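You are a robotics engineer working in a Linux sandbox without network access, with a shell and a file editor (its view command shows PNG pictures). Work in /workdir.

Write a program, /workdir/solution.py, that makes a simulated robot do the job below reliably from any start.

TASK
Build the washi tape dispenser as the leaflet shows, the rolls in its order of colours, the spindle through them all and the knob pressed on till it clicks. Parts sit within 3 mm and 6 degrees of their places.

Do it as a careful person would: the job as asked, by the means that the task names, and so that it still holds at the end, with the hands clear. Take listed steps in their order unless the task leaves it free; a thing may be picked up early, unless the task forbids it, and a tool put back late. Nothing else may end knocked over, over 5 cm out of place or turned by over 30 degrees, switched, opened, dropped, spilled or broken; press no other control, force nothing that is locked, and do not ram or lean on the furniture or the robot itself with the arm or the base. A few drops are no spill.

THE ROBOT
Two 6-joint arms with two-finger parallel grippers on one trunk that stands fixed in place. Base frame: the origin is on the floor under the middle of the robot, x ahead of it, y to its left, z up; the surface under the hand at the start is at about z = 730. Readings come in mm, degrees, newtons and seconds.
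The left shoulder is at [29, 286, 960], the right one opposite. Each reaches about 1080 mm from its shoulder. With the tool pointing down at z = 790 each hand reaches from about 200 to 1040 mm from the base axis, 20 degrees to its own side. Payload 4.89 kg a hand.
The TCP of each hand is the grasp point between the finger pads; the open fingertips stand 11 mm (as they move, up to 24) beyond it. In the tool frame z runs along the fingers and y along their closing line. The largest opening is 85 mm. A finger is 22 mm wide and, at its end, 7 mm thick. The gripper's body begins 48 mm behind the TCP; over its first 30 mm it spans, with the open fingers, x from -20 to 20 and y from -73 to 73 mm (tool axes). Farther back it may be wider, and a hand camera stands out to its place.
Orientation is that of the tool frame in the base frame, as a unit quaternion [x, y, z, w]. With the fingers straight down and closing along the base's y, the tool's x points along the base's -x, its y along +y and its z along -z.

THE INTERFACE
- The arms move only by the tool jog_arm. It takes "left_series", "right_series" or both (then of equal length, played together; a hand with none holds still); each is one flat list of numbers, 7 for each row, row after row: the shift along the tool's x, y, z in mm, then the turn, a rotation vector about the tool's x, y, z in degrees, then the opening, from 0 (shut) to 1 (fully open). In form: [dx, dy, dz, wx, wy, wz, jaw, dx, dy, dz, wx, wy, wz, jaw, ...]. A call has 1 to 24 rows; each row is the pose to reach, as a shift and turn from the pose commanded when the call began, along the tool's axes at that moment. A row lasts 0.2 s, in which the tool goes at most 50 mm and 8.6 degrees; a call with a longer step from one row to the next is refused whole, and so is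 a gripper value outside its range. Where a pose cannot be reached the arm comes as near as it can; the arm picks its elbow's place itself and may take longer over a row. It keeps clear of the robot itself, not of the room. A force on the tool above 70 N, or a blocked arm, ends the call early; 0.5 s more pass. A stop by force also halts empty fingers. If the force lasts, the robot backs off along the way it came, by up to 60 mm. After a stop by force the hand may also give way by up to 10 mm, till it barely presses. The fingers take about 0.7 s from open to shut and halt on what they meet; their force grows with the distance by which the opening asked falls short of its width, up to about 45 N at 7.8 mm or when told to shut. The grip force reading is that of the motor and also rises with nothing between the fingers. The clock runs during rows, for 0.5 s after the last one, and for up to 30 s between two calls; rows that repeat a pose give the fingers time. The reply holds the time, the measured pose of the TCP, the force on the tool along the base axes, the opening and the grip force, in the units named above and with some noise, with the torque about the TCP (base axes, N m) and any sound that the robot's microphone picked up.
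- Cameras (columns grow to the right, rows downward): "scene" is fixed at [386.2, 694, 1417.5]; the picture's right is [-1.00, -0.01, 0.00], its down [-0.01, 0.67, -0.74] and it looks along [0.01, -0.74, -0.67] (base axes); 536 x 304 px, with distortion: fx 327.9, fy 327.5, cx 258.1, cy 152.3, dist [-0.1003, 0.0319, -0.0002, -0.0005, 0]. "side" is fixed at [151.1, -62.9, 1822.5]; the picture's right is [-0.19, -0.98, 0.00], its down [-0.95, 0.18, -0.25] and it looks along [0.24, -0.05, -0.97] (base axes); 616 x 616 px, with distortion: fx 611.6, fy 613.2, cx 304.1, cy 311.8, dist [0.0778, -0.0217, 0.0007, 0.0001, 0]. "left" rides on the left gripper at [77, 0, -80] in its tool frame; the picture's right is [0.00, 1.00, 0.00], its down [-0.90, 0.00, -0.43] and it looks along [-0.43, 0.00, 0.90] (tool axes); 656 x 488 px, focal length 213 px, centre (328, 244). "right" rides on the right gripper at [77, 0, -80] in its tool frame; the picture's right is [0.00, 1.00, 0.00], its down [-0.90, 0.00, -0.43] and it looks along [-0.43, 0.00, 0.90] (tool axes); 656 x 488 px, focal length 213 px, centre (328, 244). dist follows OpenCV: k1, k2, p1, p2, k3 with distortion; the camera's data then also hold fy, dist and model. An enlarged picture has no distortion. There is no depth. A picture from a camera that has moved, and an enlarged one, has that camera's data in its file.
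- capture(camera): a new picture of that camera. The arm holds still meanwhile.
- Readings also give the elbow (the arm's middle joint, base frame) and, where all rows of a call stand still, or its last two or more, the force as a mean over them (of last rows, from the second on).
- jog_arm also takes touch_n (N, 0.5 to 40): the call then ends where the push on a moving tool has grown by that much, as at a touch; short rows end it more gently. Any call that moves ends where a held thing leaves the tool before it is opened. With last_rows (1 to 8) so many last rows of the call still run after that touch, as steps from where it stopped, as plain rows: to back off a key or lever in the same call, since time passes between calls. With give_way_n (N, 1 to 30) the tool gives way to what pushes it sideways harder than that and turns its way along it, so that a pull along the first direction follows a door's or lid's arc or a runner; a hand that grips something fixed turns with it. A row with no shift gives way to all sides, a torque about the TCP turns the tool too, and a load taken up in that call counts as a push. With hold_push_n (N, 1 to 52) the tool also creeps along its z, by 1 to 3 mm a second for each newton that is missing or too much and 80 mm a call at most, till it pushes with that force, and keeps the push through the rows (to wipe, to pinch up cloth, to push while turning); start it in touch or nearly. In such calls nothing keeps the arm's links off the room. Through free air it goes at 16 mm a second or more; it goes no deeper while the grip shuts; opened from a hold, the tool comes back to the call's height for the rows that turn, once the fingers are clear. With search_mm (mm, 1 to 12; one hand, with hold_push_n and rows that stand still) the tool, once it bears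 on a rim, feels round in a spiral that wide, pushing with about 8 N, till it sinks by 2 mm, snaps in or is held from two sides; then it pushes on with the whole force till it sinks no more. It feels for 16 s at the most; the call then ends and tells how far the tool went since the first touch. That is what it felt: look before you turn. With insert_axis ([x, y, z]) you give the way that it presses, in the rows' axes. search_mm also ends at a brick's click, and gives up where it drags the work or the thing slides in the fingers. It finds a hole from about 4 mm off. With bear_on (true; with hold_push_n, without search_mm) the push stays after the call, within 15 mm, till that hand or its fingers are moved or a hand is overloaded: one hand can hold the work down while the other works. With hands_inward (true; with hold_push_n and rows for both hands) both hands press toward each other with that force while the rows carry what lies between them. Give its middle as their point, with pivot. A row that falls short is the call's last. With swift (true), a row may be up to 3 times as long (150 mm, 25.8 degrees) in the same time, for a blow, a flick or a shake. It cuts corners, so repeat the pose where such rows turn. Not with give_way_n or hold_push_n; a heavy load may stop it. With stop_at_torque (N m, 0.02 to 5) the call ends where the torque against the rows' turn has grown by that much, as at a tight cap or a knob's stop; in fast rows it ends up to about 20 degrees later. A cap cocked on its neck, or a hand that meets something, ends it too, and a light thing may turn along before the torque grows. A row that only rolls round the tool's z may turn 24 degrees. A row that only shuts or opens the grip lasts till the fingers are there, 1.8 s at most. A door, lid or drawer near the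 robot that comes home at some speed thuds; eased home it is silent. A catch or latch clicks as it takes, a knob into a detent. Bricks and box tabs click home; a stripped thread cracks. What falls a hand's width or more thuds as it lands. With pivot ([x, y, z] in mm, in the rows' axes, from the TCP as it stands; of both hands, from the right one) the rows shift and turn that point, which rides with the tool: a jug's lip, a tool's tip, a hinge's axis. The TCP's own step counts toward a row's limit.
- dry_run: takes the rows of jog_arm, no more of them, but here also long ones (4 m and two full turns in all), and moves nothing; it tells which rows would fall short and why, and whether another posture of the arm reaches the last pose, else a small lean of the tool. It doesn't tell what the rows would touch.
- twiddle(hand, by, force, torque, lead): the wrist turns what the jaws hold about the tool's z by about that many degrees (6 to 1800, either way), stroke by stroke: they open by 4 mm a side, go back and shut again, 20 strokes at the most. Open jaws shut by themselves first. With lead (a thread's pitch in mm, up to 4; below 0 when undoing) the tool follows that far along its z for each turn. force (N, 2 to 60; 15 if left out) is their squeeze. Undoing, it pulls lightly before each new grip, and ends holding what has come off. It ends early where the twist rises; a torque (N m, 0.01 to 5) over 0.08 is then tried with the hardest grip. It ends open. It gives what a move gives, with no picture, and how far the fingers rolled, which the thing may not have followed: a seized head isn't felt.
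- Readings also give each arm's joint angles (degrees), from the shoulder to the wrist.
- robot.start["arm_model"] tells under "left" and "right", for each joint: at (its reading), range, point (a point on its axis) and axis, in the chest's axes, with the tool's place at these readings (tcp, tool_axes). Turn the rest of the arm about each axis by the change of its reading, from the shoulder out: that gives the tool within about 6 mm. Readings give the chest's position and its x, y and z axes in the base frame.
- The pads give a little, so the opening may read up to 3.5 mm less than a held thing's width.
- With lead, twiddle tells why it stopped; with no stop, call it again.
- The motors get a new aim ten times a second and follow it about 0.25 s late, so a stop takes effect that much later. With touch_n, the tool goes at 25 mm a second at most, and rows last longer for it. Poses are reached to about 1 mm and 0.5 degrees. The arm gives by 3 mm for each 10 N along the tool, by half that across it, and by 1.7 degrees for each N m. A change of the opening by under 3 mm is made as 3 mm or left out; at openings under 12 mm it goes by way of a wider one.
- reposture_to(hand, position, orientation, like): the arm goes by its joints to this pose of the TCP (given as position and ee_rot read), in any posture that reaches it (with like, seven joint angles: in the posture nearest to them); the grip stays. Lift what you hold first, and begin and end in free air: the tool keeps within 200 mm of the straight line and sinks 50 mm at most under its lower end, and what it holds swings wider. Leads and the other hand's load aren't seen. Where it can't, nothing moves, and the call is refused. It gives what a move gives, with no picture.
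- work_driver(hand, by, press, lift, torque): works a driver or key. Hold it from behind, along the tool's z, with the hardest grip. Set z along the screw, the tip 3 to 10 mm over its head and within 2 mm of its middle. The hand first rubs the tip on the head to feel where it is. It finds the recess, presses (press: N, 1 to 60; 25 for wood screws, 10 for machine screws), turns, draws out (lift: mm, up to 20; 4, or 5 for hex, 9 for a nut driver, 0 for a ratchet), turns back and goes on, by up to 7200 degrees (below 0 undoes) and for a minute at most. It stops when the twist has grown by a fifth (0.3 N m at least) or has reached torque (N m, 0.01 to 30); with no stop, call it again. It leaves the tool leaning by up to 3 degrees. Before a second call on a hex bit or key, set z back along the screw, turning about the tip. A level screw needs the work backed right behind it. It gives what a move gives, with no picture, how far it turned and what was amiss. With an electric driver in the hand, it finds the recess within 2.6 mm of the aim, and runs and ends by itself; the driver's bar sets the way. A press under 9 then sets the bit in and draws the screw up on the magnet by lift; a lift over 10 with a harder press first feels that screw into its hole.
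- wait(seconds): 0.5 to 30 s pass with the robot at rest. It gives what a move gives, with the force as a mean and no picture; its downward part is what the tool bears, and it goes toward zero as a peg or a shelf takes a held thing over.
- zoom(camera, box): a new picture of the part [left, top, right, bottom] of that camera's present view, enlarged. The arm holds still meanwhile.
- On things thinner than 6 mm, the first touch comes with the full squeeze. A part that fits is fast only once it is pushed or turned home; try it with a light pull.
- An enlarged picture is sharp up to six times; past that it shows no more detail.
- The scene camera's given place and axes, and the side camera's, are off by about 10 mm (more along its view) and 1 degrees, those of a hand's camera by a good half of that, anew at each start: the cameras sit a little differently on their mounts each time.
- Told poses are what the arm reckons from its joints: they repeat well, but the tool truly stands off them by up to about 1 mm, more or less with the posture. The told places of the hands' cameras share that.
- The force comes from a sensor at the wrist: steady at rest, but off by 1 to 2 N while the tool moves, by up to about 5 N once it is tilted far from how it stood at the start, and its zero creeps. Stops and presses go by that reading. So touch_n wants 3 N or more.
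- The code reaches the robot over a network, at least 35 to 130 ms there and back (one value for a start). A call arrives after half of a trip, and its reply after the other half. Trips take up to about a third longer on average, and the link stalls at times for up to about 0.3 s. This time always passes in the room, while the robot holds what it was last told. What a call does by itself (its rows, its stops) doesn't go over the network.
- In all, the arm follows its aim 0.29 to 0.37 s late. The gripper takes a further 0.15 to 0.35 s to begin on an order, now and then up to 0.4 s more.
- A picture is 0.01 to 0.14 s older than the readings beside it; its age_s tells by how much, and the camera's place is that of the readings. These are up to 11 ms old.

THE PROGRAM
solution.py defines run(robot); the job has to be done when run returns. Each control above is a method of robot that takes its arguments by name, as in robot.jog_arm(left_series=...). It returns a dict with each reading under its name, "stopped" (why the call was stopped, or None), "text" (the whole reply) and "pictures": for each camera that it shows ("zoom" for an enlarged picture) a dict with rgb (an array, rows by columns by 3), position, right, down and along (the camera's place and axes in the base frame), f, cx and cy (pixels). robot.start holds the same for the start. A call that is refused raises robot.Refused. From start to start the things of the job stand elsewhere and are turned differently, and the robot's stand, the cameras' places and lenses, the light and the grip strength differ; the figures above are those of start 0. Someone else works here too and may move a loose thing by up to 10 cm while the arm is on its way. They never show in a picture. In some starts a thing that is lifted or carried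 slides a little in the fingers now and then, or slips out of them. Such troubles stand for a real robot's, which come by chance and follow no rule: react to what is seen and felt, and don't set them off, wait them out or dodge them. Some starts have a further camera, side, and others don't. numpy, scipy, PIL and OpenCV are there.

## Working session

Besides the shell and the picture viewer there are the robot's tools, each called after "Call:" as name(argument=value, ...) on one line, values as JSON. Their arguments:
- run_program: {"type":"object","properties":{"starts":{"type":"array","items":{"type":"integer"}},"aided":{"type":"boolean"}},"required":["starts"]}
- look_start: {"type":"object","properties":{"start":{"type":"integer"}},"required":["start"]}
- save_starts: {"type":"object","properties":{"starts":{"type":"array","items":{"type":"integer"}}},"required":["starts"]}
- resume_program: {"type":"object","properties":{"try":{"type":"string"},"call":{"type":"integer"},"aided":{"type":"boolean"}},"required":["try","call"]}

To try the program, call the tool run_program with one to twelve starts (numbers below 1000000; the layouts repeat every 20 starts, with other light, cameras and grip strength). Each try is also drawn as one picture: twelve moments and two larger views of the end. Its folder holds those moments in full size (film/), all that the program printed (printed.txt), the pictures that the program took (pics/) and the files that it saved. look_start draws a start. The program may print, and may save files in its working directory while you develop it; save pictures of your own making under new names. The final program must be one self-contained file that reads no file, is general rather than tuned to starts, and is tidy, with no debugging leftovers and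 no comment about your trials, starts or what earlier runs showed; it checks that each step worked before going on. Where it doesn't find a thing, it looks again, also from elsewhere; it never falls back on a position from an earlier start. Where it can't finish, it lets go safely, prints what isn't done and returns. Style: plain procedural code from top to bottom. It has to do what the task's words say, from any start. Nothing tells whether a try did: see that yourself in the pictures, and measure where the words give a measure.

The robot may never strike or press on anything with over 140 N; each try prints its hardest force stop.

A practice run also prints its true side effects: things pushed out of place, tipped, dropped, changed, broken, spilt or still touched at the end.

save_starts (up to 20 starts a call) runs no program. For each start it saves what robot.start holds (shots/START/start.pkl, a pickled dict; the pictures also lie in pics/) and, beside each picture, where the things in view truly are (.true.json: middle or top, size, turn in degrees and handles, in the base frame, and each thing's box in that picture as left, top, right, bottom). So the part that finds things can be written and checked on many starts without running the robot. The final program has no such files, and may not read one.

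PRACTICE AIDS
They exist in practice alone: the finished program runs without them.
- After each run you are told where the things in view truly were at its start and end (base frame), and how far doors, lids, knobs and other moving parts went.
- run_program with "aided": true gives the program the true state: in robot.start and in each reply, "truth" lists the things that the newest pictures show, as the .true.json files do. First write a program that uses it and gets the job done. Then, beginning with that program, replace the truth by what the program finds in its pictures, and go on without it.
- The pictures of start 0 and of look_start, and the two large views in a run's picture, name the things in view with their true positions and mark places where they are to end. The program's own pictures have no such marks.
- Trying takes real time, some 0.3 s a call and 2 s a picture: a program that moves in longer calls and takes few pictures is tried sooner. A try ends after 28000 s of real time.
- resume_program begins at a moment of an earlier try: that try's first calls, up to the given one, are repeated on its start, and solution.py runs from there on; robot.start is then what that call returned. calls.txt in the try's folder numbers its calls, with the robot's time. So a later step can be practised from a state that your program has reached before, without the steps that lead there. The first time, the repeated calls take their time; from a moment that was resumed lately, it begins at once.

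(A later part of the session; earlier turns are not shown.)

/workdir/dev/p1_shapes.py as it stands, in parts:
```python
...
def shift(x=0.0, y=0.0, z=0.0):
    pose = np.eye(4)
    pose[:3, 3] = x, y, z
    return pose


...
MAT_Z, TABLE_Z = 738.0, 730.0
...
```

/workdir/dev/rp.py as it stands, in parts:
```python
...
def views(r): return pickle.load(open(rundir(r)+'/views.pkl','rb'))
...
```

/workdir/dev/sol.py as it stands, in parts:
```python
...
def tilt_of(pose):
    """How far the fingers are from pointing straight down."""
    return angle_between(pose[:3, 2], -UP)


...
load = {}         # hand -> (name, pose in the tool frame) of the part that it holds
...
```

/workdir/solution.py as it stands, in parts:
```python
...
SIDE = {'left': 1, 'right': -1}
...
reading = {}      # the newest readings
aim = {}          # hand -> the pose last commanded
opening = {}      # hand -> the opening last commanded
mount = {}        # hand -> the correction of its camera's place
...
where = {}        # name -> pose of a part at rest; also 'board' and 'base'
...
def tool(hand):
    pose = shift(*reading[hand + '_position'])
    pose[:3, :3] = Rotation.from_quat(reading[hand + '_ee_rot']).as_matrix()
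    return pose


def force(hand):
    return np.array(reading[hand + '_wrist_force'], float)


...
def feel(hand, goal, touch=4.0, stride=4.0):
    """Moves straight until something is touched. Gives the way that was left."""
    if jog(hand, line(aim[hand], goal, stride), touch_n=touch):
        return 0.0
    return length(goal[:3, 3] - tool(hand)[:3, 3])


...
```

View /tmp/a.png

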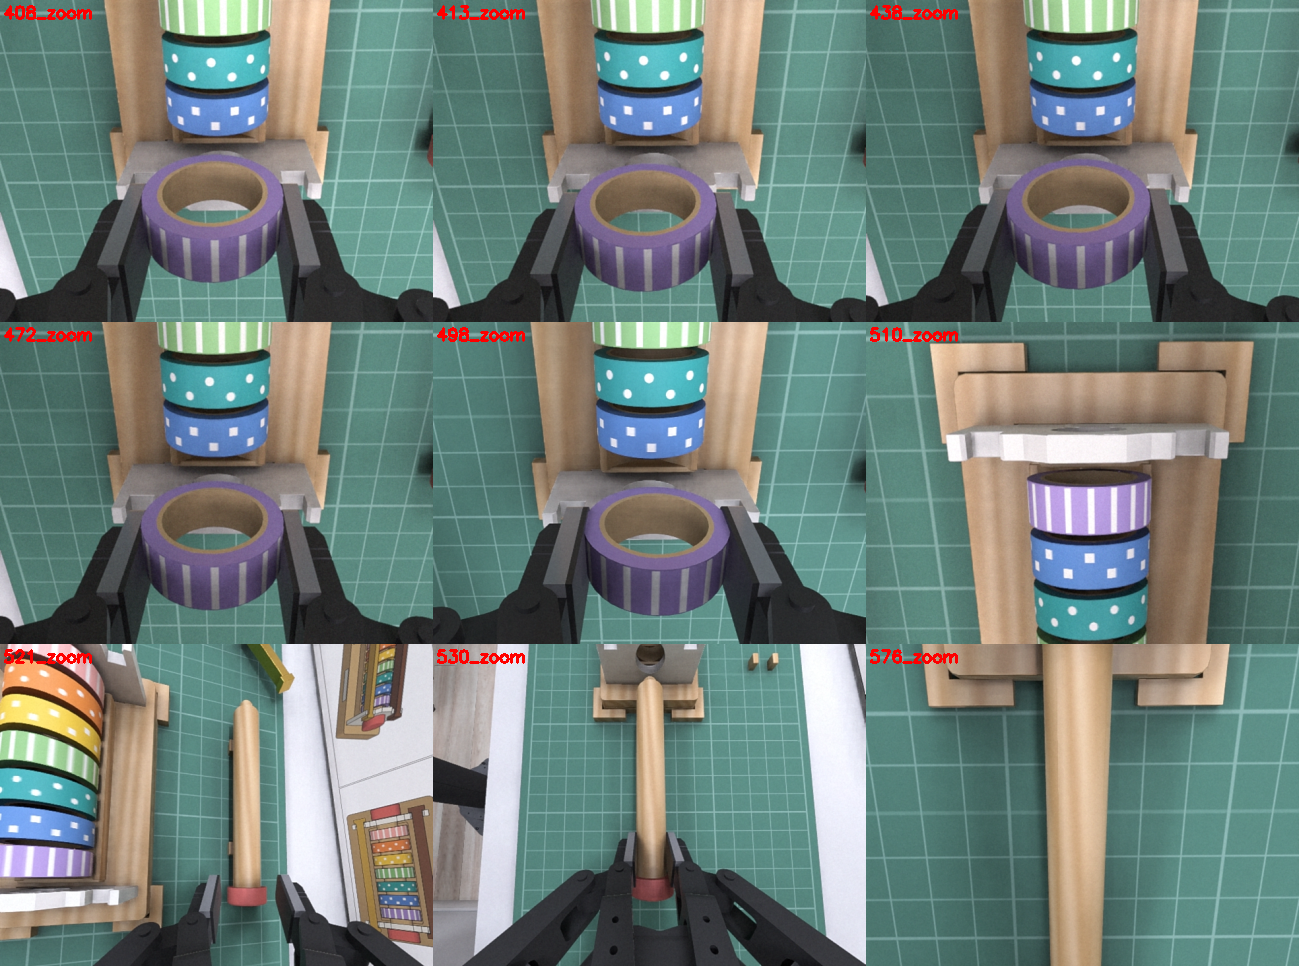

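```bash
cd /workdir; cat dev/p6_find.py; cat dev/dbg.py
```

```text
# ---------------------------------------------------------------- finding parts

CELL = 2.0
RESTS = {  # how a part can lie: its turn, the height of its origin, and the yaws to try
    'roll': [(np.eye(4), 7.5, [0]), (turn('x', 90), 21.5, range(0, 180, 15))],
    'knob': [(np.eye(4), 8, [0]), (turn('x', 90), 17, range(0, 180, 15))],
    'rail': [(np.eye(4), 6, range(0, 180, 3))],
    'spindle': [(turn('x', -90), 17, range(0, 360, 5))],
    'cheek': [(np.eye(4), 33.5, range(0, 180, 6)), (turn('x', 90), 4, range(0, 360, 12))]}
WIDE, NARROW = [6, 4, 2.5, 1.5, 1.2, 1], [1.5, 1.2, 1, 1]  # search widths for a rough guess and for a good one


def others(name):
    """The shapes and poses of everything else that may hide a part."""
    things = [(shape_of(other), pose) for other, pose in where.items() if other not in (name, 'board')]
    return things + [(shape_of(held), tool(hand) @ grip) for hand, (held, grip) in load.items() if held != name]


def footprints(shape, rest):
    """For each colour of a shape, where it shows from straight above."""
    span = np.arange(-1, 1.001, 1 / (shape['radius'] // CELL + 8)) * (shape['radius'] // CELL + 8) * CELL
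    grid = carry(inverse(rest), np.stack(np.meshgrid(span, span, np.arange(-34, 25, 3.0), indexing='ij'), -1))
    masks = {}
    for piece in shape['prisms']:
        masks[piece['colour']] = masks.get(piece['colour'], 0) | (gap([piece], grid) < 0).any(2)
    return {colour: mask.astype(np.uint8) for colour, mask in masks.items()}


def cheek_holders():
    """The poses of the cheeks in the two holders that are fixed to the board."""
    return [where['board'] @ shift(x, 220, 33.5) @ turn('z', 90) for x in (5, -75)]


def guesses(view, name, centre, reach):
    """The likeliest poses of a part in an area, from the pattern of its colours."""
    shape, found = shape_of(name), []
    xs, ys = (np.arange(c - r - shape['radius'], c + r + shape['radius'], CELL) for c, r in zip(centre, reach))
    for rest, height, yaws in RESTS[kind(name)]:
        masks = footprints(shape, rest)
        main = max(masks, key=lambda colour: masks[colour].sum())
        border = cv2.dilate(masks[main], np.ones((11, 11))) - cv2.dilate(masks[main], np.ones((5, 5)))
        kernels = {colour: mask / mask.sum() * (1.0 if colour == main else 0.3) for colour, mask in masks.items()}
        kernels[main] = kernels[main] - 0.8 * border / border.sum()
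        maps = {colour: np.multiply(*from_above(view, likeness(view, colour), xs, ys, MAT_Z + height + 4))
                for colour in masks}
        size = len(border)
        spins = [cv2.getRotationMatrix2D((size // 2, size // 2), yaw, 1) for yaw in yaws]
        scores = np.array([
            sum(cv2.filter2D(maps[colour], -1, cv2.warpAffine(kernel, spin, (size, size)),
                             borderType=cv2.BORDER_CONSTANT)
                for colour, kernel in kernels.items()) for spin in spins])
        best = scores.max(0)
        if main == 'white':
            best *= floor_height(np.dstack([*np.meshgrid(xs, ys, indexing='ij'), 0 * best]) + 0.0) == MAT_Z
        for _ in range(3):
            row, column = np.unravel_index(best.argmax(), best.shape)
            point = np.array([xs[row], ys[column], 0])
            yaw = yaws[scores[:, row, column].argmax()]
            pose = shift(*point + UP * (floor_height(point) + height)) @ turn('z', yaw) @ rest
            found.append((best[row, column], pose))
            cv2.circle(best, (column, row), int(shape['radius'] / CELL / 2) + 5, 0, -1)
    holders = [pose for pose in cheek_holders()
               if kind(name) == 'cheek' and (np.abs(pose[:2, 3] - centre) < reach).all()]
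    return holders + [pose for score, pose in sorted(found, key=lambda item: -item[0])[:4] if score > 0.2]


def match(views, name, pose):
    return np.mean([agreement(view, shape_of(name), pose, others(name)) for view in views])


def variants(name, pose):
    """Other ways in which a part may lie that look much the same from above: rolled over, or tipped."""
    found = []
    if kind(name) == 'rail' and not near_seat(name, pose):
        found += [pose @ turn('y', angle) for angle in either_way(30, 60) + [90]]
    if kind(name) in ('roll', 'knob') or name in handled:
        found += [placed(turn('z', yaw) @ turn('x', 18) @ turn('z', -yaw) @ pose, pose[:3, 3])
                  for yaw in range(0, 360, 60)]
    return found


def lifted(view, pose, height):
    """The pose that looks the same in a picture but lies higher."""
    sight = view['pose'][:3, 3] - pose[:3, 3]
    return shift(*sight * height / sight[2]) @ pose


def refine(views, name, guess, thorough=True):
    """The pose of a part at rest near a guess, and how well it matches."""
    shape, blockers = shape_of(name), others(name)
    tilt = 2 if kind(name) in ('cheek', 'spindle') and name not in handled else 8
    starts = [(guess, [4, 4, 0.5, 0.3, 0.3, 6], WIDE), (guess, [1.5, 1.5, 1, 1, 1, 1], NARROW),
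              (guess, [5, 5, 5, tilt, tilt, 6], [10] + WIDE)]
    fits = [fit(views, shape, start, doubt, reaches, blockers, np.eye(4)) for start, doubt, reaches in starts]
    scores = [match(views, name, pose) * weight for pose, weight in zip(fits, (1, 1, 0.96))]
    if thorough and (max(scores) < 0.8 or kind(name) == 'rail'):
        for start in variants(name, fits[np.argmax(scores)]):
            reaches = WIDE[1:] if len(views) == 1 else [14, 10] + WIDE
            fits.append(fit(views, shape, start, [4, 4, 4, tilt, tilt, 4], reaches, blockers, np.eye(4)))
            scores.append(match(views, name, fits[-1]) * 0.92)
    pose = fits[np.argmax(scores)]
    points = carry(pose, shape['edges'][:, 0])
    buried = (floor_height(points, -3) - 1 - points[:, 2]).max()
    return lifted(views[0], pose, max(0, buried)), max(scores)


def plausibility(name, pose):
    """Less than 1 for a rare way of lying, and for a place that proved wrong, is taken up or is in mid-air.

    The white table along the mat's edge looks like a standing cheek, and the tins and reels farther out like rolls.
    """
    if name in handled and near_seat(name, pose):
        return 1.0
    room = clearance(carry(pose, shape_of(name)['faces'][::7, :1]), [name])
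    wrong = any(name == other and length(pose[:3, 3] - place[:3, 3]) < shape_of(name)['radius']
                for other, place in mistaken)
    twin = any(length(pose[:3, 3] - where[other][:3, 3]) < 12 for other in ORDER if other in where and other != name)
    at_edge = kind(name) == 'cheek' and abs(pose[2, 1]) < 0.7 and floor_height(pose[:3, 3], -25) < MAT_Z
    far_out = floor_height(pose[:3, 3], 70) < MAT_Z
    if name in handled:
        odd = 0.75 ** (room.min() > 5 and pose[2, 3] > fallen(name, pose)[2, 3] + 3)
    elif kind(name) == 'cheek':
        odd = 0.6 ** all(length((pose - holder)[:3, 3]) > 8 for holder in cheek_holders())
    else:
        odd = 0.6 ** (kind(name) in ('roll', 'knob') and abs(pose[2, 2]) < 0.6) * 0.6 ** (np.mean(room < -1) > 0.04)
    return odd * 0.7 ** wrong * 0.3 ** twin * 0.5 ** at_edge * 0.55 ** far_out


def seek(view, name, centre, reach):
    """The best match for a part in an area. One that has been picked up may have fallen onto the dispenser."""
    found = [(None, 0.0)]
    for guess in guesses(view, name, centre, reach):
        beside = np.abs(carry(inverse(where['base']), guess[:3, 3])[:2]) - [50, 98]
        for height in (0, 18, 36, 54) if name in handled and beside.max() < 25 else [0]:
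            pose, score = refine([view], name, lifted(view, guess, height), thorough=False)
            found.append((pose, score * plausibility(name, pose)))
        if max(score for _, score in found) > 0.6:
            break
    return max(found, key=lambda item: item[1])


def usual_hand(name):
    return 'right' if kind(name) in ('roll', 'spindle') else 'left'


def hands_for(name, point):
    """Both hands, the one that is better placed for a part first."""
    usual = 'left' if name in ROLLS and near_seat(name, shift(*point)) else usual_hand(name)
    above = shift(*point + 60 * UP) @ down()
    return sorted(SIDE, key=lambda hand: awkwardness(hand, above) + 150 * (hand != usual))


def look_down(hands, point, height, yaws=(0, 45, -45, 90, -90)):
    """Brings the camera of the first hand that can get there over a point."""
    for hand in hands:
        make_room(hand)
        if view_from_above(hand, point, height, yaws):
            return hand
    raise Trouble('neither hand can look there')


def focus(name):
    """The middle and the radius of what there is to see of a part: of a spindle that is in, only the head."""
    if name == 'spindle' and near_seat(name, where[name]):
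        return carry(where[name], [0, 0, -90]), 25
    return where[name][:3, 3], shape_of(name)['radius']


def close_look(hand, name):
    point, radius = focus(name)
    return photo(hand, around(point, radius + 30, 10))


def survey():
    """Notes where the loose parts lie, from three pictures along the board."""
    views = {y: photo(look_down([hand, OTHER[hand]], on_board(-40, y), 310, [0]))
             for hand, y in (('left', 270), ('left', 0), ('right', -270))}
    for name in sorted(ORDER, key=lambda name: -shape_of(name)['radius']):
        pose, score = max((seek(view, name, on_board(20, y)[:2], (220, 230)) for y, view in views.items()),
                          key=lambda item: item[1])
        print('  survey', name, round(score, 2), None if pose is None else pose[:3, 3].round())  # DBG
        if score > 0.15:
            where[name] = pose


def inspect(name):
    """A close picture of where a part is thought to be. A bar in its notches is seen aslant, to show if it is down."""
    point, _ = focus(name)
    if kind(name) == 'rail' and near_seat(name, where[name]):
        hand = look_down(hands_for(name, point), point + [110 if point[0] < 480 else -110, 0, 0], 180, [90, -90])
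    else:
        hand = look_down(hands_for(name, point), point, 200)
    return close_look(hand, name)


def facing_like(pose, before):
    """A knob's outline is the same either way round. It is taken to face up or, on its rim, as it did before."""
    return pose if pose[:3, 2] @ (before[:3, 2] + 2 * UP) > 0 else pose @ turn('x', 180)


def confirm(name, least):
    """Measures a part where it is thought to be, or near there. Gives the picture, or None if it is not there."""
    for _ in range(3):
        view, (point, radius) = inspect(name), focus(name)
        found = [refine([view], name, where[name])]
        if not near_seat(name, where[name]) and (name in handled or found[0][1] < 0.7):
            nearby, _ = seek(view, name, point[:2], [max(40, radius)] * 2)
            found += [] if nearby is None else [refine([view], name, nearby)]
        pose, score = max(((pose, score * plausibility(name, pose)) for pose, score in found), key=lambda item: item[1])
        where[name] = facing_like(pose, where[name]) if name == 'knob' else pose
        note('confirm', name, where[name], score)  # DBG
        if score < 0.2 or length(focus(name)[0] - point) < 25:
            break
    if near_seat(name, where[name]):
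        least = 0.2 if kind(name) == 'roll' else 0.3
    if score > least:
        return view
    del where[name]


def locate(name):
    """Finds a part, wherever it has got to, and gives a close picture of it."""
    stations = [on_board(x, y) for x in (-60, 70) for y in (0, 260, -260)] + [on_board(0, 450), on_board(0, -430)]
    if name in where:
        last = np.r_[where[name][:2, 3], MAT_Z]
        stations = [last] + sorted(stations, key=lambda point: length(point - last))
        if view := confirm(name, 0.4):
            return view
    for point in stations:
        view = photo(look_down(hands_for(name, point), point, 290))
        pose, score = seek(view, name, point[:2], (220, 230))
        if score > 0.12:
            where[name] = pose
            if view := confirm(name, 0.35):
                return view
    raise Trouble('the %s is nowhere to be seen' % name)




# ==== development wrapper ====
import pickle as _pk, traceback as _tb, sys as _sys
_run = run
FAULTS, SEED = {}, 0
TRUTH, VIEWS, EVENTS = {}, [], []
class _Rec:
    def __init__(s, r):
        s.r = r; s.start = r.start; s.Refused = r.Refused; s.log = [('start', {}, s.pack(r.start))]
        s.busy, s.drops, s.rng = False, [], np.random.default_rng(int(abs(sum(r.start['left_position'])) * 10) + SEED)
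    def pack(s, rep):
        return {k: v for k, v in rep.items() if k != 'pictures'}
    def __getattr__(s, name):
        def call(**kw):
            keys = [k for k in kw if k.endswith('_series')]
            hand = keys[0][:-7] if name == 'jog_arm' and len(kw) == 1 else None
            if hand in load and len(kw[keys[0]]) >= 21 and not s.busy:
                part = load[hand][0]
                if s.drops.count(part) < 1 and s.rng.random() < FAULTS.get(kind(part), 0):
                    s.busy = True; s.drops.append(part); rows = kw[keys[0]]; jaw = rows[-1]
                    s.jog_arm(**{keys[0]: rows[:7 * s.rng.integers(1, len(rows) // 7 + 1)]})
                    s.jog_arm(**{keys[0]: [0.0] * 6 + [min(1, (reading[hand + '_width'] + 12) / 85)]})
                    rep = s.jog_arm(**{keys[0]: ([0.0] * 6 + [jaw]) * 4}); s.busy = False
                    print('DROP', part, rep[hand + '_position'], 'c%d' % (len(s.log) - 1))
                    return dict(rep, stopped='dropped')
            try: rep = getattr(s.r, name)(**kw)
            except s.r.Refused as e:
                s.log.append((name, kw, {'refused': str(e)})); raise
            s.log.append((name, kw, s.pack(rep)))
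            text = rep.get('text', '')
            if rep.get('time', 0) - s.start['time'] > 1900 or 'the hardest at' in text: raise SystemError('watchdog ' + text[-300:])
            if name == 'jog_arm':
                odd = [l for l in text.split('\n') if not l.startswith(('left_', 'right_', 'time', 'chest')) and 'as much as was asked' not in l and 'joints allow' not in l and 'so far' not in l]
                if odd: print('   >> call', len(s.log) - 1, [l[:150] for l in odd])
            if 'truth' in rep: TRUTH.update({t['name'] + (str(round(t['centre'][0] / 40)) + str(round(t['centre'][1] / 40)) if 'cheek' in t['name'] else ''): t for t in rep['truth']})
            return rep
        return call
def note(tag, name, pose, score):
    key = {'rail': 'wooden back rail', 'bar': 'gold front bar'}.get(name, name.split()[-1])
    T = [t for n, t in TRUTH.items() if (key + ' washi' in n if name in ROLLS else key in n and 'washi' not in n)]
    e = min((pose[:3, 3] - t['centre'] for t in T), key=length).round(1) if T else ''
    print(' ', tag, name, '%.2f' % score, pose[:3, 3].round(1), 'tilt %.0f' % angle_between(pose[:3, 2], UP), e, 't%.0f v%d c%d' % (reading['time'], len(VIEWS) - 1, len(robot.log) - 1))
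np.set_printoptions(suppress=True, linewidth=200)
_photo = photo
def photo(hand, points=None):
    v = _photo(hand, points)
    f = _sys._getframe(1)
    VIEWS.append(dict({k: x for k, x in v.items() if k not in ('image', 'glare', 'burnt', 'likeness', 'rgb')}, png=cv2.imencode('.png', v['rgb'])[1].tobytes(),
                      tag=f.f_code.co_name + '<' + f.f_back.f_code.co_name, call=len(robot.log) - 1,
                      state=_pk.dumps(dict(where=where, load=load, reading={k: x for k, x in reading.items() if k not in ('pictures', 'truth')}, aim=aim, opening=opening, mount=mount, lens=lens, shade=shade, handled=handled, heard=heard, unloaded=unloaded, done=done, failed=failed))))
    return v
class _Tee:
    def __init__(s): s.f = open('trace.txt', 'w')
    def write(s, t): s.f.write(t)
    def flush(s): s.f.flush()
def run(r):
    rec = _Rec(r); out = _sys.stdout; _sys.stdout = _Tee()
    try: _run(rec)
    except Exception: print(_tb.format_exc()[-1500:])
    _sys.stdout.flush(); _sys.stdout = out
    print(''.join(l for l in open('trace.txt') if not l.startswith((' ', 'cal')))[-900:])
    _pk.dump(VIEWS, open('views.pkl', 'wb'))
    _pk.dump(rec.log, open('log.pkl', 'wb'))
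```

```bash
cd /workdir; cat dev/p3_camera.py; cat dev/p5_board.py | sed -n 60,129p; cat runs/043_start101/pics/530_zoom.json
```

```text
# ---------------------------------------------------------------- pictures

FRAME = np.array([656, 488])
MAT_COLOUR = np.array([82.0, 127.0, 113.0])
# Red, green and blue in full light; then windows: hue, its half width, least and most saturation, least value.
COLOURS = {
    'mat': [(0, 0, 0), (161, 11, 0.12, 0.48, 0.15)],
    'white': [(0, 0, 0), (0, 190, -1, 0.14, 0.3)],
    'wood': [(0.80, 0.70, 0.53), (37, 13, 0.16, 0.52, 0.15)],
    'brown': [(0, 0, 0), (17, 12, 0.17, 0.6, 0.12)],
    'gold': [(0.95, 0.82, 0.40), (48, 13, 0.3, 1.1, 0.15), (70, 26, 0.1, 0.6, 0.85)],
    'red': [(0.90, 0.51, 0.49), (2, 13, 0.28, 0.8, 0.2)],
    'pink': [(0.92, 0.69, 0.67), (3, 18, 0.12, 0.42, 0.3)],
    'orange': [(0.90, 0.57, 0.33), (25, 10, 0.44, 1.1, 0.25)],
    'yellow': [(0.92, 0.79, 0.33), (48, 10, 0.46, 1.1, 0.25)],
    'green': [(0.60, 0.80, 0.56), (104, 28, 0.18, 0.8, 0.2)],
    'teal': [(0, 0, 0), (180, 11, 0.42, 1.1, 0.15)],
    'blue': [(0.41, 0.57, 0.80), (215, 18, 0.27, 1.1, 0.2)],
    'purple': [(0.71, 0.63, 0.87), (262, 26, 0.15, 0.8, 0.2)]}
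LENS_CENTRE = np.array([77.0, 0.0, -80.0])
lens = {}         # hand -> its camera's pose in the tool frame, focal length and picture centre
shade = {}        # hand -> the colour of the mat in its camera


def camera_pose(picture):
    u, _, vt = np.linalg.svd(np.array([picture['right'], picture['down'], picture['along']]).T)
    pose = shift(*picture['position'])
    pose[:3, :3] = u @ vt
    return pose


def project(view, points):
    local = (points - view['pose'][:3, 3]) @ view['pose'][:3, :3]
    return local[..., :2] / np.maximum(local[..., 2:], 1) * view['f'] + view['centre']


def balanced(view):
    """Adds the picture's colours as they would be in plain light, judged by the green of the mat.

    Once a camera's tint is known, only the brightness is judged anew.
    """
    image = cv2.GaussianBlur(view['rgb'].astype(np.float32), (0, 0), 0.7)
    pixels = image[::4, ::4].reshape(-1, 3) + 1
    tints = np.log(pixels[:, [0, 2]] / pixels[:, [1]])
    known = view['hand'] in shade
    colour = shade.get(view['hand'], MAT_COLOUR)
    for radius in [0.07] if known else [0.25, 0.15, 0.1, 0.07]:
        green = (length(tints - np.log(colour[[0, 2]] / colour[1])) < radius) & (pixels[:, 1] > 50)
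        if green.mean() > 0.005:
            colour = colour * np.median(pixels[green, 1]) / colour[1] if known else np.median(pixels[green], 0)
    view['shade'], view['image'] = colour, image * (MAT_COLOUR / colour / 255).astype(np.float32)
    burnt = image > np.maximum(0.94 * np.percentile(pixels, 99.8, axis=0), 205)
    view['burnt'] = burnt & ~burnt.all(2, keepdims=True)
    view['glare'] = cv2.morphologyEx(np.float32(burnt[..., :2].all(2)), cv2.MORPH_TOPHAT,
                                     np.ones((int(view['f'] / 5),) * 2))
    view['likeness'] = {}
    return view


def likeness(view, colour):
    """A picture that is 1 where a pixel has the colour and falls to 0 where it has not; overexposure is allowed for."""
    if colour not in view['likeness']:
        lit, *windows = COLOURS[colour]
        restored = np.maximum(view['image'], view['burnt'] * np.float32(lit))
        hue, saturation, value = cv2.split(cv2.cvtColor(restored, cv2.COLOR_RGB2HSV))
        margins = [np.minimum.reduce([(width - np.abs((hue - middle + 180) % 360 - 180)) / 6, (saturation - low) / 0.06,
                                      (high - saturation) / 0.08, (value - dark) / 0.1])
                   for middle, width, low, high, dark in windows]
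        view['likeness'][colour] = np.clip(np.max(margins, 0) + 0.5, 0, 1)
    return view['likeness'][colour]


def sample(image, pixels):
    grid = pixels.reshape(len(pixels), -1, 2).astype(np.float32)
    return cv2.remap(image, grid, None, cv2.INTER_LINEAR).reshape(pixels.shape[:-1] + image.shape[2:])


def photo(hand, points=None):
    """A picture of a hand's camera, enlarged on the given points."""
    if points is None:
        picture = robot.capture(camera=hand)['pictures'][hand]
        lens[hand] = dict(pose=inverse(tool(hand)) @ camera_pose(picture), f=picture['f'],
                          centre=np.array([picture['cx'], picture['cy']]))
    else:
        pixels = project(dict(lens[hand], pose=tool(hand) @ lens[hand]['pose'] @ mount[hand]), points)
        low, high = pixels.min(0).clip(0, FRAME), pixels.max(0).clip(0, FRAME)
        size = FRAME * np.clip(((high - low) / FRAME).max(), 0.18, 1)
        corner = ((low + high - size) / 2).clip(0, FRAME - size)
        window = [int(v) for v in np.r_[corner, corner + size].round()]
        picture = robot.zoom(camera=hand, box=window)['pictures']['zoom']
    told = camera_pose(picture)
    view = dict(rgb=picture['rgb'], told=told, pose=told @ mount[hand], f=picture['f'], hand=hand, tool=tool(hand),
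                centre=np.array([picture['cx'], picture['cy']]) - 0.5, width=reading[hand + '_width'])
    return balanced(view)


def around(point, radius, height=0.0):
    return point + np.array(list(itertools.product((-radius, radius), (-radius, radius), (-height, height))))


def view_from_above(hand, point, height, yaws=(0, 45, -45, 90, -90)):
    """Brings a hand's camera as nearly over a point as the arm and the leaflet allow. Tells whether it could."""
    outward = point - [60, 420 * SIDE[hand], point[2]]
    options = []
    for yaw, aside in itertools.product(yaws, np.arange(-5, 6) * 0.1 * height):
        eye = point + UP * height + aside * outward / length(outward)
        pose = shift(*eye) @ down(yaw) @ shift(0.15 * height) @ shift(*-LENS_CENTRE)
        x, _, z = carry(inverse(pose), point) - LENS_CENTRE
        if -0.5 < x / z < 0.2 and clearance(swept_points(hand, [pose]))[0] > 12:
            options.append((abs(aside) + 2 * effort(hand, pose), pose))
    return any(travel(hand, pose) for _, pose in sorted(options, key=lambda option: option[0])[:8])


    seen = points + offsets[10:-10][ridge.argmax(1), None] * normals
    return points[good], normals[good], project(view, carry(board, seen[good]))


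def solve_mount(views, boards):
    """How a hand's camera truly sits, and where the board is, from the mat's grid in several pictures."""
    marks = [grid_marks(view, board) for view, board in zip(views, boards)]

    def posed(values):
        return shift(*values[:2]) @ where['board'] @ turn('z', values[2]), twist(values[3:])

    def misfit(values):
        board, correction = posed(values)
        errors = [((carry(inverse(board), on_plane(dict(view, pose=view['told'] @ correction), pixels, MAT_Z)) - points)
                   * normals).sum(1) for view, (points, normals, pixels) in zip(views, marks)]
        return np.hstack(errors + [0.02 * values[3:6], 0.3 * values[6:]])

    values = least_squares(misfit, np.zeros(9), loss='soft_l1', f_scale=1.0).x
    values = least_squares(misfit, values, loss='cauchy', f_scale=0.4).x
    errors = np.abs(misfit(values))
    return *posed(values), len(errors) > 150 and np.median(errors) < 0.5


def board_in(view):
    """The board's pose as one picture shows it through a camera that is not yet corrected."""
    poses = [fit([view], SHAPES['board'], where['board'] @ shift(x, y), [20, 20, 8, 0.4, 0.4, 4],
                 [20, 12, 6, 3, 1.5, 1.2, 1])
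             for x, y in ((0, 0), (8, 8), (8, -8), (-8, 8), (-8, -8))]
    return max(poses, key=lambda pose: agreement(view, SHAPES['board'], pose))


def calibrate(hand):
    """Finds how a hand's camera sits, and with it the board's exact place."""
    make_room(hand)
    views, boards = [], []
    for height in (200, 240):
        for y, yaw in ((120 * SIDE[hand], 0), (0, 90 * SIDE[hand]), (-120 * SIDE[hand], 0), (0, -90 * SIDE[hand])):
            if view_from_above(hand, on_board(-10, y), height, [yaw]):
                views.append(photo(hand))
                boards.append(board_in(views[-1]))
        if len(views) > 2:
            board, correction, fitted = solve_mount(views, boards)
            print('cal', hand, len(views), fitted, untwist(board).round(1), untwist(correction).round(1))  # DBG
            if fitted:
                where['board'], mount[hand] = board, correction
                shade[hand] = np.median([view['shade'] for view in views], 0)
                return
    raise Trouble('the %s camera does not show the mat clearly' % hand)


def get_bearings():
    """Finds the board from high up, then corrects both hand cameras on its mat."""
    for hand in SIDE:
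        aim[hand], opening[hand], mount[hand] = tool(hand), 85, mount.get(hand, np.eye(4))
        move(hand, raised(aim[hand], max(0, 1090 - aim[hand][2, 3])))
    views = []
    for x, y in ((400, 250), (600, 200), (450, 380)):
        for hand in sorted(SIDE, key=lambda hand: SIDE[hand] * aim[hand][1, 3]):
            move(hand, shift(x, y * SIDE[hand], 1170) @ down(0, -15))
        views += [photo(hand) for hand in SIDE]
        board = find_board(views)
        if board is not None:
            where['board'] = where['base'] = board
            for hand in ('right', 'left'):
                calibrate(hand)
            where['base'] = where['board']
            return True
    raise Trouble('the board is nowhere to be seen')


{"position": [814.7, -194.5, 899.3], "right": [1.0, 0.0004, 0.0038], "down": [0.0008, -0.9971, -0.0762], "along": [0.0037, 0.0762, -0.9971], "f": 231.4, "cx": 319.8, "cy": 265.2, "age_s": 0.016}
```

```bash
cd /workdir; cat > /tmp/extra.py <<'EOF'
def _run(interface):
    global robot
    robot = interface
    reading.update(robot.start)
    where['board'] = where['base'] = shift(815.5, 30.5, MAT_Z)
    for h in SIDE: aim[h], mount[h] = tool(h), np.eye(4)
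    opening.update(left=50, right=0)
    def show(tag):
        rep = robot.capture(camera='right')
        robot.zoom(camera='left', box=[228, 0, 528, 230]) if 0 else None
        for t in rep.get('truth', []):
            if 'spindle' in t['name'] or 'cheek' in t['name'] or 'washi' in t['name']:
                print(' T', tag, t['name'], t['centre'], {k: v for k, v in t.items() if k not in ('name', 'centre', 'box', 'size')} if 'spindle' in t['name'] or 'cheek' in t['name'] else '')
    print('start', reading['right_position'], reading['right_ee_rot'], force('right'), reading['right_width'])
    show('start')
    hand = 'right'
    outside = shift(z=-1) @ aim[hand]; fed = shift(y=140) @ outside
    back = outside
    for x, z in ((0, 1), (0, 2.5), (0, -0.5), (1.5, 1), (-1.5, 1), (0, 4), (0, -2)):
        b = feel(hand, shift(x, 0, z) @ back, touch=8)
        print('back', round(b, 1), force(hand))
        short = feel(hand, shift(x, 0, z) @ fed, touch=6)
        print('fed', x, z, round(short, 1), force(hand), reading['right_torque'], (tool(hand) - fed)[:3, 3].round(1))
        show('%s %s' % (x, z))
        robot.zoom(camera='right', box=[178, 20, 478, 243])
        if short < 3: break
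        back = shift(y=-(short + 8)) @ fed
EOF
EXTRA="$(cat /tmp/extra.py)" python3 dev/build.py; grep -n "MAT_Z\b" dev/p1_shapes.py | head -3; sed -n 1,58p dev/p5_board.py | grep -n "shift" | head
```

```text
1765 lines
194:MAT_Z, TABLE_Z = 738.0, 730.0
23:        cv2.fillConvexPoly(mask, np.round((points[:, ::-1] / cell + size // 2) * 16).astype(np.int32), 1, shift=4)
43:            best = score.max(), shift(xs[row], ys[column], MAT_Z) @ turn('z', yaw)
```

Call:
resume_program(try="043_start101", call=486, aided=true)

```text
start 101: the program ran to its end; ended at 769 s after 30 calls; force stops 0; side effects: wd spindle is still touched; picture: runs/044_start101/film.png
truly, at the start (base frame, mm): white cheek middle [820.0, 250.0, 766.0], turned 0.0 degrees; white cheek middle [740.0, 250.0, 766.0], turned 0.0 degrees; pink washi roll middle [710.0, 56.0, 745.0], turned 5.0 degrees; orange washi roll middle [666.0, -325.0, 743.0], turned 116.0 degrees; yellow washi roll middle [870.0, -363.0, 745.0], turned 102.0 degrees; green washi roll middle [726.0, -19.0, 745.0], turned 15.0 degrees; teal washi roll middle [763.0, -121.0, 745.0], turned 131.0 degrees; blue washi roll middle [668.0, -134.0, 744.0], turned -9.0 degrees; purple washi roll middle [893.0, -288.0, 745.0], turned -7.0 degrees; wooden spindle middle [945.0, 34.0, 756.0], turned -86.0 degrees; gold front bar middle [938.0, 229.0, 751.0], turned 125.0 degrees; wooden back rail middle [773.0, 417.0, 744.0], turned -98.0 degrees; red end knob middle [681.0, 126.0, 746.0], turned 161.0 degrees; dispenser base middle [815.0, 30.0, 752.0], turned -90.0 degrees; green project board middle [835.0, 30.0, 738.0], turned -90.0 degrees
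truly, at the end (base frame, mm): white cheek middle [816.0, -48.0, 775.0], turned 90.0 degrees; white cheek middle [815.0, 107.0, 774.0], turned -90.0 degrees; pink washi roll middle [816.0, 89.0, 779.0], turned 0.0 degrees; orange washi roll middle [816.0, 70.0, 779.0], turned -180.0 degrees; yellow washi roll middle [816.0, 52.0, 780.0], turned 153.0 degrees; green washi roll middle [816.0, 35.0, 784.0], turned 2.0 degrees; teal washi roll middle [816.0, 12.0, 781.0], turned 179.0 degrees; blue washi roll middle [816.0, -8.0, 779.0], turned 0.0 degrees; purple washi roll middle [816.0, -27.0, 779.0], turned -180.0 degrees; wooden spindle middle [816.0, -36.0, 780.0], turned -19.0 degrees; gold front bar middle [938.0, 229.0, 751.0], turned 125.0 degrees; wooden back rail middle [773.0, 417.0, 744.0], turned -98.0 degrees; red end knob middle [681.0, 126.0, 746.0], turned 161.0 degrees; dispenser base middle [816.0, 31.0, 752.0], turned -90.0 degrees; green project board middle [835.0, 30.0, 738.0], turned -90.0 degrees; shut purple tin middle [950.0, 530.0, 740.0], turned -78.0 degrees
start [816.0, -221.5, 791.1] [0.676, 0.675, 0.21, -0.209] [-0.7  0.5 -2.6] 23.5
back 0.0 [-0.7  0.6 -2.5]
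fed 0 1 105.3 [-0.7 -0.8 -2. ] [0.06, -0.03, -0.05] [   0.2 -105.3    0.2]
back 0.0 [-0.6  1.  -2.6]
fed 0 2.5 104.9 [-0.8 -0.6 -2.7] [-0.05, -0.03, -0.04] [   0.7 -104.9    2.4]
back 0.0 [-0.5  0.7 -2.3]
fed 0 -0.5 18.2 [-0.8 -1.9  0. ] [0.1, -0.02, -0.06] [ -0.2 -18.2   0.4]
back 0.0 [-2.8  1.5 -2.1]
fed 1.5 1 22.1 [-1.5  0.1 -2.2] [0.03, -0.02, 0.01] [  1.  -22.1   1.3]
back 0.0 [-0.2  0.5 -2.6]
fed -1.5 1 26.1 [-0.2 -1.4 -1.9] [0.02, -0.02, -0.06] [ -1.  -26.1   0.9]
back 0.0 [-0.4  0.9 -2.9]
fed 0 4 23.8 [-1.   0.3 -2.7] [-0.02, -0.05, -0.06] [  0.6 -23.8   4. ]
back 0.0 [-0.8  1.2  1.3]
fed 0 -2 20.7 [-0.6  0.4 -0.2] [0.15, -0.06, -0.07] [  0.4 -20.6  -0.3]
```

```bash
cd /workdir; grep " T " runs/044_start101/trace.txt | grep -v "pink\|orange" | cut -c1-260 | head -40; ls runs/044_start101/pics
```

```text
 T start white cheek [815.0, -47.0, 774.0] {'yaw': 90.0, 'tilt': 0, 'foot_top_z': [746.0, 803.0]}
 T start white cheek [815.0, 107.0, 774.0] {'yaw': -90.0, 'tilt': 0, 'foot_top_z': [746.0, 803.0]}
 T start yellow washi roll [816.0, 49.0, 779.0] 
 T start green washi roll [816.0, 30.0, 779.0] 
 T start teal washi roll [816.0, 10.0, 779.0] 
 T start blue washi roll [816.0, -9.0, 779.0] 
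 T start purple washi roll [816.0, -27.0, 779.0] 
 T start wooden spindle [816.0, -154.0, 778.0] {'yaw': -7.0, 'tilt': 88, 'foot_top_z': [755.0, 802.0]}
 T 0 1 white cheek [816.0, -44.0, 775.0] {'yaw': 90.0, 'tilt': 6, 'foot_top_z': [746.0, 804.0]}
 T 0 1 white cheek [815.0, 107.0, 774.0] {'yaw': -90.0, 'tilt': 0, 'foot_top_z': [746.0, 803.0]}
 T 0 1 yellow washi roll [816.0, 50.0, 779.0] 
 T 0 1 green washi roll [816.0, 30.0, 779.0] 
 T 0 1 teal washi roll [816.0, 11.0, 779.0] 
 T 0 1 blue washi roll [816.0, -8.0, 779.0] 
 T 0 1 purple washi roll [816.0, -27.0, 779.0] 
 T 0 1 wooden spindle [816.0, -120.0, 778.0] {'yaw': -7.0, 'tilt': 88, 'foot_top_z': [755.0, 801.0]}
 T 0 2.5 white cheek [816.0, -43.0, 777.0] {'yaw': 90.0, 'tilt': 6, 'foot_top_z': [747.0, 806.0]}
 T 0 2.5 white cheek [815.0, 107.0, 774.0] {'yaw': -90.0, 'tilt': 0, 'foot_top_z': [746.0, 803.0]}
 T 0 2.5 yellow washi roll [816.0, 50.0, 779.0] 
 T 0 2.5 green washi roll [816.0, 30.0, 779.0] 
 T 0 2.5 teal washi roll [816.0, 11.0, 779.0] 
 T 0 2.5 blue washi roll [816.0, -8.0, 779.0] 
 T 0 2.5 purple washi roll [816.0, -27.0, 779.0] 
 T 0 2.5 wooden spindle [817.0, -119.0, 780.0] {'yaw': -6.0, 'tilt': 89, 'foot_top_z': [757.0, 803.0]}
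 T 0 -0.5 white cheek [816.0, -46.0, 774.0] {'yaw': 90.0, 'tilt': 0, 'foot_top_z': [746.0, 803.0]}
 T 0 -0.5 white cheek [815.0, 107.0, 774.0] {'yaw': -90.0, 'tilt': 0, 'foot_top_z': [746.0, 803.0]}
 T 0 -0.5 yellow washi roll [816.0, 54.0, 781.0] 
 T 0 -0.5 green washi roll [816.0, 38.0, 784.0] 
 T 0 -0.5 teal washi roll [816.0, 13.0, 781.0] 
 T 0 -0.5 blue washi roll [816.0, -8.0, 779.0] 
 T 0 -0.5 purple washi roll [816.0, -27.0, 779.0] 
 T 0 -0.5 wooden spindle [816.0, -33.0, 780.0] {'yaw': -16.0, 'tilt': 86, 'foot_top_z': [753.0, 807.0]}
 T 1.5 1 white cheek [816.0, -45.0, 775.0] {'yaw': 90.0, 'tilt': 3, 'foot_top_z': [746.0, 804.0]}
 T 1.5 1 white cheek [815.0, 107.0, 774.0] {'yaw': -90.0, 'tilt': 0, 'foot_top_z': [746.0, 803.0]}
 T 1.5 1 yellow washi roll [816.0, 51.0, 780.0] 
 T 1.5 1 green washi roll [817.0, 34.0, 783.0] 
 T 1.5 1 teal washi roll [816.0, 12.0, 780.0] 
 T 1.5 1 blue washi roll [816.0, -8.0, 779.0] 
 T 1.5 1 purple washi roll [816.0, -27.0, 779.0] 
 T 1.5 1 wooden spindle [817.0, -37.0, 781.0] {'yaw': -14.0, 'tilt': 87, 'foot_top_z': [755.0, 807.0]}
533_right.json
533_right.png
536_right.json
536_right.png
537_zoom.json
537_zoom.png
540_right.json
540_right.png
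541_zoom.json
541_zoom.png
545_right.json
545_right.png
546_zoom.json
546_zoom.png
549_right.json
549_right.png
550_zoom.json
550_zoom.png
553_right.json
553_right.png
554_zoom.json
554_zoom.png
557_right.json
557_right.png
558_zoom.json
558_zoom.png
561_right.json
561_right.png
562_zoom.json
562_zoom.png
```

```bash
cd /workdir; cp dev/final_043.py solution.py
cat > /tmp/pitch.py <<'EOF'
import sys,glob,pickle,os
sys.path.insert(0,'/workdir/dev')
import numpy as np
import sol as S
from sol import *
for d in sorted(glob.glob('/workdir/runs/0*')):
    if not os.path.exists(d+'/views.pkl') or int(os.path.basename(d)[:3])<19: continue
    try: V=pickle.load(open(d+'/views.pkl','rb')); L=pickle.load(open(d+'/log.pkl','rb'))
    except Exception as e: continue
    for i,v in enumerate(V):
        st=pickle.loads(v['state'])
        if v['tag'].startswith('check_load') and any(n=='spindle' for n,_ in st['load'].values()):
            rep=L[v['call']][2]; T=[t for t in rep.get('truth',[]) if 'spindle' in t['name']]
            g=st['load'][v['hand']][1]; p=v['tool']@g
            pitch=lambda p: np.degrees(np.arcsin(p[2,2]))
            nxt=[e for e in L[v['call']+1:v['call']+3] if e[0]=='jog_arm']
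            lean=None
            if nxt:
                q=nxt[0][2]['right_ee_rot']; lean=np.degrees(2*np.arcsin(np.hypot(q[2],q[3])))
            print(os.path.basename(d),i,'prior pitch %.1f'%pitch(p),'lean now %.1f next %.1f'%(tilt_of(v['tool']),lean or 0), [(t['tilt'],t['foot_top_z'],np.round(np.array(t['centre'])-p[:3,3],1).tolist()) for t in T])
EOF
python3 /tmp/pitch.py; grep -h -o "'name': 'wooden spindle'[^}]*" alltruth.txt | head -3; grep -i spindle alltruth.txt | head -5 | cut -c1-200
```

```text
019_start10 93 prior pitch -0.0 lean now 15.0 next 13.6 [(89, [770.0, 815.0], [-0.1, 0.2, -1.7])]
019_start10 94 prior pitch -0.2 lean now 13.6 next 13.6 [(90, [760.0, 800.0], [-0.8, 0.7, -0.9])]
019_start10 95 prior pitch 1.0 lean now 14.5 next 13.0 [(87, [759.0, 808.0], [-0.3, 1.5, 0.5])]
019_start10 96 prior pitch 0.2 lean now 12.1 next 8.6 [(87, [759.0, 809.0], [-1.4, 1.8, 2.5])]
019_start10 97 prior pitch -0.3 lean now 8.5 next 4.1 [(86, [759.0, 812.0], [0.0, 1.6, 4.5])]
019_start10 98 prior pitch -0.5 lean now 4.0 next 2.1 [(85, [772.0, 826.0], [-0.3, 1.3, 6.7])]
019_start10 99 prior pitch -0.4 lean now 1.7 next 0.7 [(87, [761.0, 809.0], [-0.4, 2.5, 5.3])]
019_start10 100 prior pitch -0.2 lean now 1.1 next 1.5 [(90, [764.0, 804.0], [-0.2, 3.5, 2.5])]
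019_start10 101 prior pitch -0.2 lean now 2.5 next 2.5 [(82, [759.0, 823.0], [-0.5, 3.7, 10.8])]
019_start16 139 prior pitch -0.1 lean now 14.9 next 14.5 [(90, [775.0, 811.0], [0.2, 0.5, -0.6])]
019_start2 80 prior pitch 0.4 lean now 15.4 next 15.0 [(90, [775.0, 811.0], [0.4, 2.0, -0.2])]
019_start7 79 prior pitch -0.0 lean now 15.0 next 14.5 [(90, [777.0, 811.0], [-0.5, 1.0, 0.3])]
019_start8 84 prior pitch 0.1 lean now 15.1 next 14.4 [(90, [776.0, 812.0], [-0.4, 1.1, 0.2])]
019_start9 74 prior pitch 0.2 lean now 15.2 next 14.5 [(90, [775.0, 811.0], [-0.1, 0.8, -0.7])]
020_start29 74 prior pitch 0.1 lean now 30.1 next 31.1 []
020_start30 72 prior pitch 0.2 lean now 30.2 next 29.1 []
020_start31 74 prior pitch 0.1 lean now 30.1 next 30.1 []
020_start32 76 prior pitch 0.2 lean now 30.2 next 30.2 []
020_start34 79 prior pitch -0.2 lean now 29.8 next 29.8 []
020_start35 73 prior pitch 0.1 lean now 30.1 next 30.6 []
020_start37 72 prior pitch 0.1 lean now 30.1 next 30.1 []
020_start39 74 prior pitch 0.2 lean now 30.2 next 30.1 []
021_start1 78 prior pitch -0.0 lean now 30.0 next 29.7 [(90, [757.0, 800.0], [-0.1, 1.1, 0.1])]
021_start10 70 prior pitch -0.0 lean now 30.0 next 31.3 [(90, [761.0, 796.0], [-1.4, 0.5, -1.0])]
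021_start11 70 prior pitch -0.1 lean now 29.9 next 30.7 [(90, [761.0, 795.0], [0.5, 1.2, -0.9])]
021_start13 80 prior pitch -0.1 lean now 29.9 next 31.0 [(91, [760.0, 797.0], [0.3, 1.4, -1.4])]
021_start2 70 prior pitch -0.2 lean now 29.8 next 32.8 [(91, [746.0, 793.0], [0.8, 1.6, -10.5])]
021_start3 93 prior pitch -0.0 lean now 30.0 next 30.1 [(90, [762.0, 796.0], [0.5, 1.8, 0.1])]
021_start4 74 prior pitch 0.4 lean now 30.4 next 29.6 [(89, [755.0, 803.0], [-0.2, 1.0, -0.5])]
021_start9 70 prior pitch -0.0 lean now 30.0 next 29.5 [(90, [761.0, 796.0], [0.0, 1.7, 0.3])]
025_start40 71 prior pitch -0.1 lean now 29.9 next 29.4 []
025_start41 77 prior pitch -0.0 lean now 30.0 next 30.6 []
025_start42 70 prior pitch -0.1 lean now 29.9 next 29.9 []
025_start43 90 prior pitch -0.1 lean now 29.9 next 30.4 []
025_start44 68 prior pitch 0.1 lean now 30.1 next 31.9 []
025_start45 68 prior pitch 0.1 lean now 30.1 next 31.8 []
025_start46 72 prior pitch -0.3 lean now 29.7 next 30.4 []
025_start47 68 prior pitch 0.3 lean now 30.3 next 30.2 []
025_start48 68 prior pitch -0.0 lean now 30.0 next 30.0 []
025_start53 86 prior pitch -0.0 lean now 30.0 next 30.6 []
025_start56 69 prior pitch 0.3 lean now 30.3 next 30.7 []
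025_start58 66 prior pitch -0.1 lean now 29.9 next 30.2 []
026_start60 73 prior pitch 0.1 lean now 30.1 next 30.5 []
026_start61 78 prior pitch 0.2 lean now 30.2 next 30.1 []
026_start62 66 prior pitch -0.1 lean now 29.9 next 29.9 []
026_start63 68 prior pitch -0.1 lean now 29.9 next 30.2 []
026_start64 68 prior pitch -0.0 lean now 30.0 next 30.4 []
026_start66 71 prior pitch -0.2 lean now 29.8 next 31.0 []
026_start67 73 prior pitch 0.1 lean now 30.1 next 30.0 []
026_start69 70 prior pitch 0.1 lean now 30.1 next 30.1 []
026_start75 70 prior pitch -0.2 lean now 29.8 next 30.6 []
026_start78 68 prior pitch 0.2 lean now 30.2 next 30.2 []
026_start79 66 prior pitch -0.0 lean now 30.0 next 31.4 []
027_start1 82 prior pitch 0.2 lean now 30.2 next 29.7 [(90, [756.0, 800.0], [0.1, 0.9, -0.7])]
027_start12 72 prior pitch -0.0 lean now 30.0 next 30.4 [(91, [760.0, 797.0], [-0.2, 2.1, 0.5])]
027_start13 88 prior pitch -0.1 lean now 29.9 next 29.9 [(90, [761.0, 796.0], [0.3, 1.3, 0.0])]
027_start14 76 prior pitch -0.1 lean now 29.9 next 30.3 [(90, [760.0, 797.0], [0.3, 1.8, 0.3])]
027_start15 71 prior pitch -0.1 lean now 29.9 next 30.5 [(90, [760.0, 796.0], [-0.1, 1.7, -0.5])]
027_start19 79 prior pitch 0.2 lean now 30.2 next 30.2 [(90, [759.0, 801.0], [-0.3, 1.8, 1.0])]
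027_start5 66 prior pitch 0.1 lean now 30.1 next 31.2 [(90, [761.0, 795.0], [-0.2, 1.5, -0.8])]
027_start6 76 prior pitch -0.0 lean now 30.0 next 29.5 [(90, [761.0, 796.0], [-0.3, 1.0, 0.4])]
027_start8 73 prior pitch 0.2 lean now 30.2 next 32.2 [(90, [754.0, 802.0], [-0.3, -0.3, -1.3])]
027_start8 77 prior pitch -0.2 lean now 29.8 next 31.3 [(91, [753.0, 803.0], [0.4, 0.8, -0.6])]
028_start17 109 prior pitch -0.2 lean now 29.8 next 29.2 [(90, [761.0, 796.0], [-0.1, 2.1, 0.8])]
028_start19 146 prior pitch 0.1 lean now 30.1 next 30.1 [(90, [761.0, 797.0], [0.4, 0.6, -0.1])]
029_start1 71 prior pitch -0.0 lean now 30.0 next 29.9 [(90, [757.0, 800.0], [0.2, 0.5, -0.8])]
029_start17 74 prior pitch -0.1 lean now 29.9 next 33.7 [(94, [752.0, 800.0], [0.1, 0.8, -3.4])]
029_start19 71 prior pitch 0.2 lean now 30.2 next 30.2 [(89, [761.0, 798.0], [-0.2, 0.4, 1.2])]
029_start3 72 prior pitch -0.0 lean now 30.0 next 30.8 [(91, [759.0, 796.0], [0.1, 1.4, -1.8])]
029_start6 66 prior pitch 0.1 lean now 30.1 next 30.8 [(91, [760.0, 798.0], [-0.2, 2.1, 0.3])]
029_start8 69 prior pitch -0.0 lean now 30.0 next 31.7 [(90, [761.0, 796.0], [-0.5, 0.4, -0.4])]
031_start1 66 prior pitch 0.1 lean now 30.1 next 30.1 [(90, [757.0, 800.0], [0.1, 1.3, -0.5])]
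031_start11 67 prior pitch -0.0 lean now 30.0 next 30.0 [(91, [761.0, 797.0], [1.1, 1.4, -0.8])]
031_start16 66 prior pitch -0.2 lean now 29.8 next 29.9 [(90, [760.0, 797.0], [0.1, 1.1, 0.5])]
031_start2 66 prior pitch -0.0 lean now 30.0 next 30.0 [(90, [761.0, 797.0], [1.2, 2.2, 0.3])]
031_start44 67 prior pitch -0.1 lean now 29.9 next 29.9 [(90, [760.0, 797.0], [-0.9, 1.6, -0.3])]
031_start45 66 prior pitch -0.1 lean now 29.9 next 29.8 [(90, [761.0, 796.0], [-0.2, 0.8, -0.5])]
031_start6 69 prior pitch 0.2 lean now 30.2 next 30.2 [(91, [760.0, 798.0], [0.3, 2.0, 0.1])]
031_start8 71 prior pitch -0.1 lean now 29.9 next 29.9 [(91, [760.0, 797.0], [0.2, 1.1, -0.2])]
033_start104 66 prior pitch 0.3 lean now 30.3 next 30.3 [(90, [760.0, 795.0], [0.9, 1.8, -1.6])]
033_start124 78 prior pitch 0.2 lean now 30.2 next 30.2 [(90, [760.0, 796.0], [-0.1, 1.1, -0.6])]
033_start144 67 prior pitch -0.2 lean now 29.8 next 29.9 [(90, [762.0, 798.0], [0.5, 2.0, 1.0])]
   wooden spindle [495.0, -116.0, 756.0] [34.0, 34.0, 186.0] -81.0 90 [739.0, 773.0]
   wooden spindle [945.0, 34.0, 756.0] [34.0, 34.0, 186.0] -86.0 90 [739.0, 773.0]
   wooden spindle [645.0, 34.0, 756.0] [34.0, 34.0, 186.0] -88.0 90 [739.0, 773.0]
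   wooden spindle [495.0, -166.0, 756.0] [34.0, 34.0, 186.0] -87.0 90 [739.0, 773.0]
   wooden spindle [595.0, -16.0, 756.0] [34.0, 34.0, 186.0] -49.0 90 [739.0, 773.0]
```

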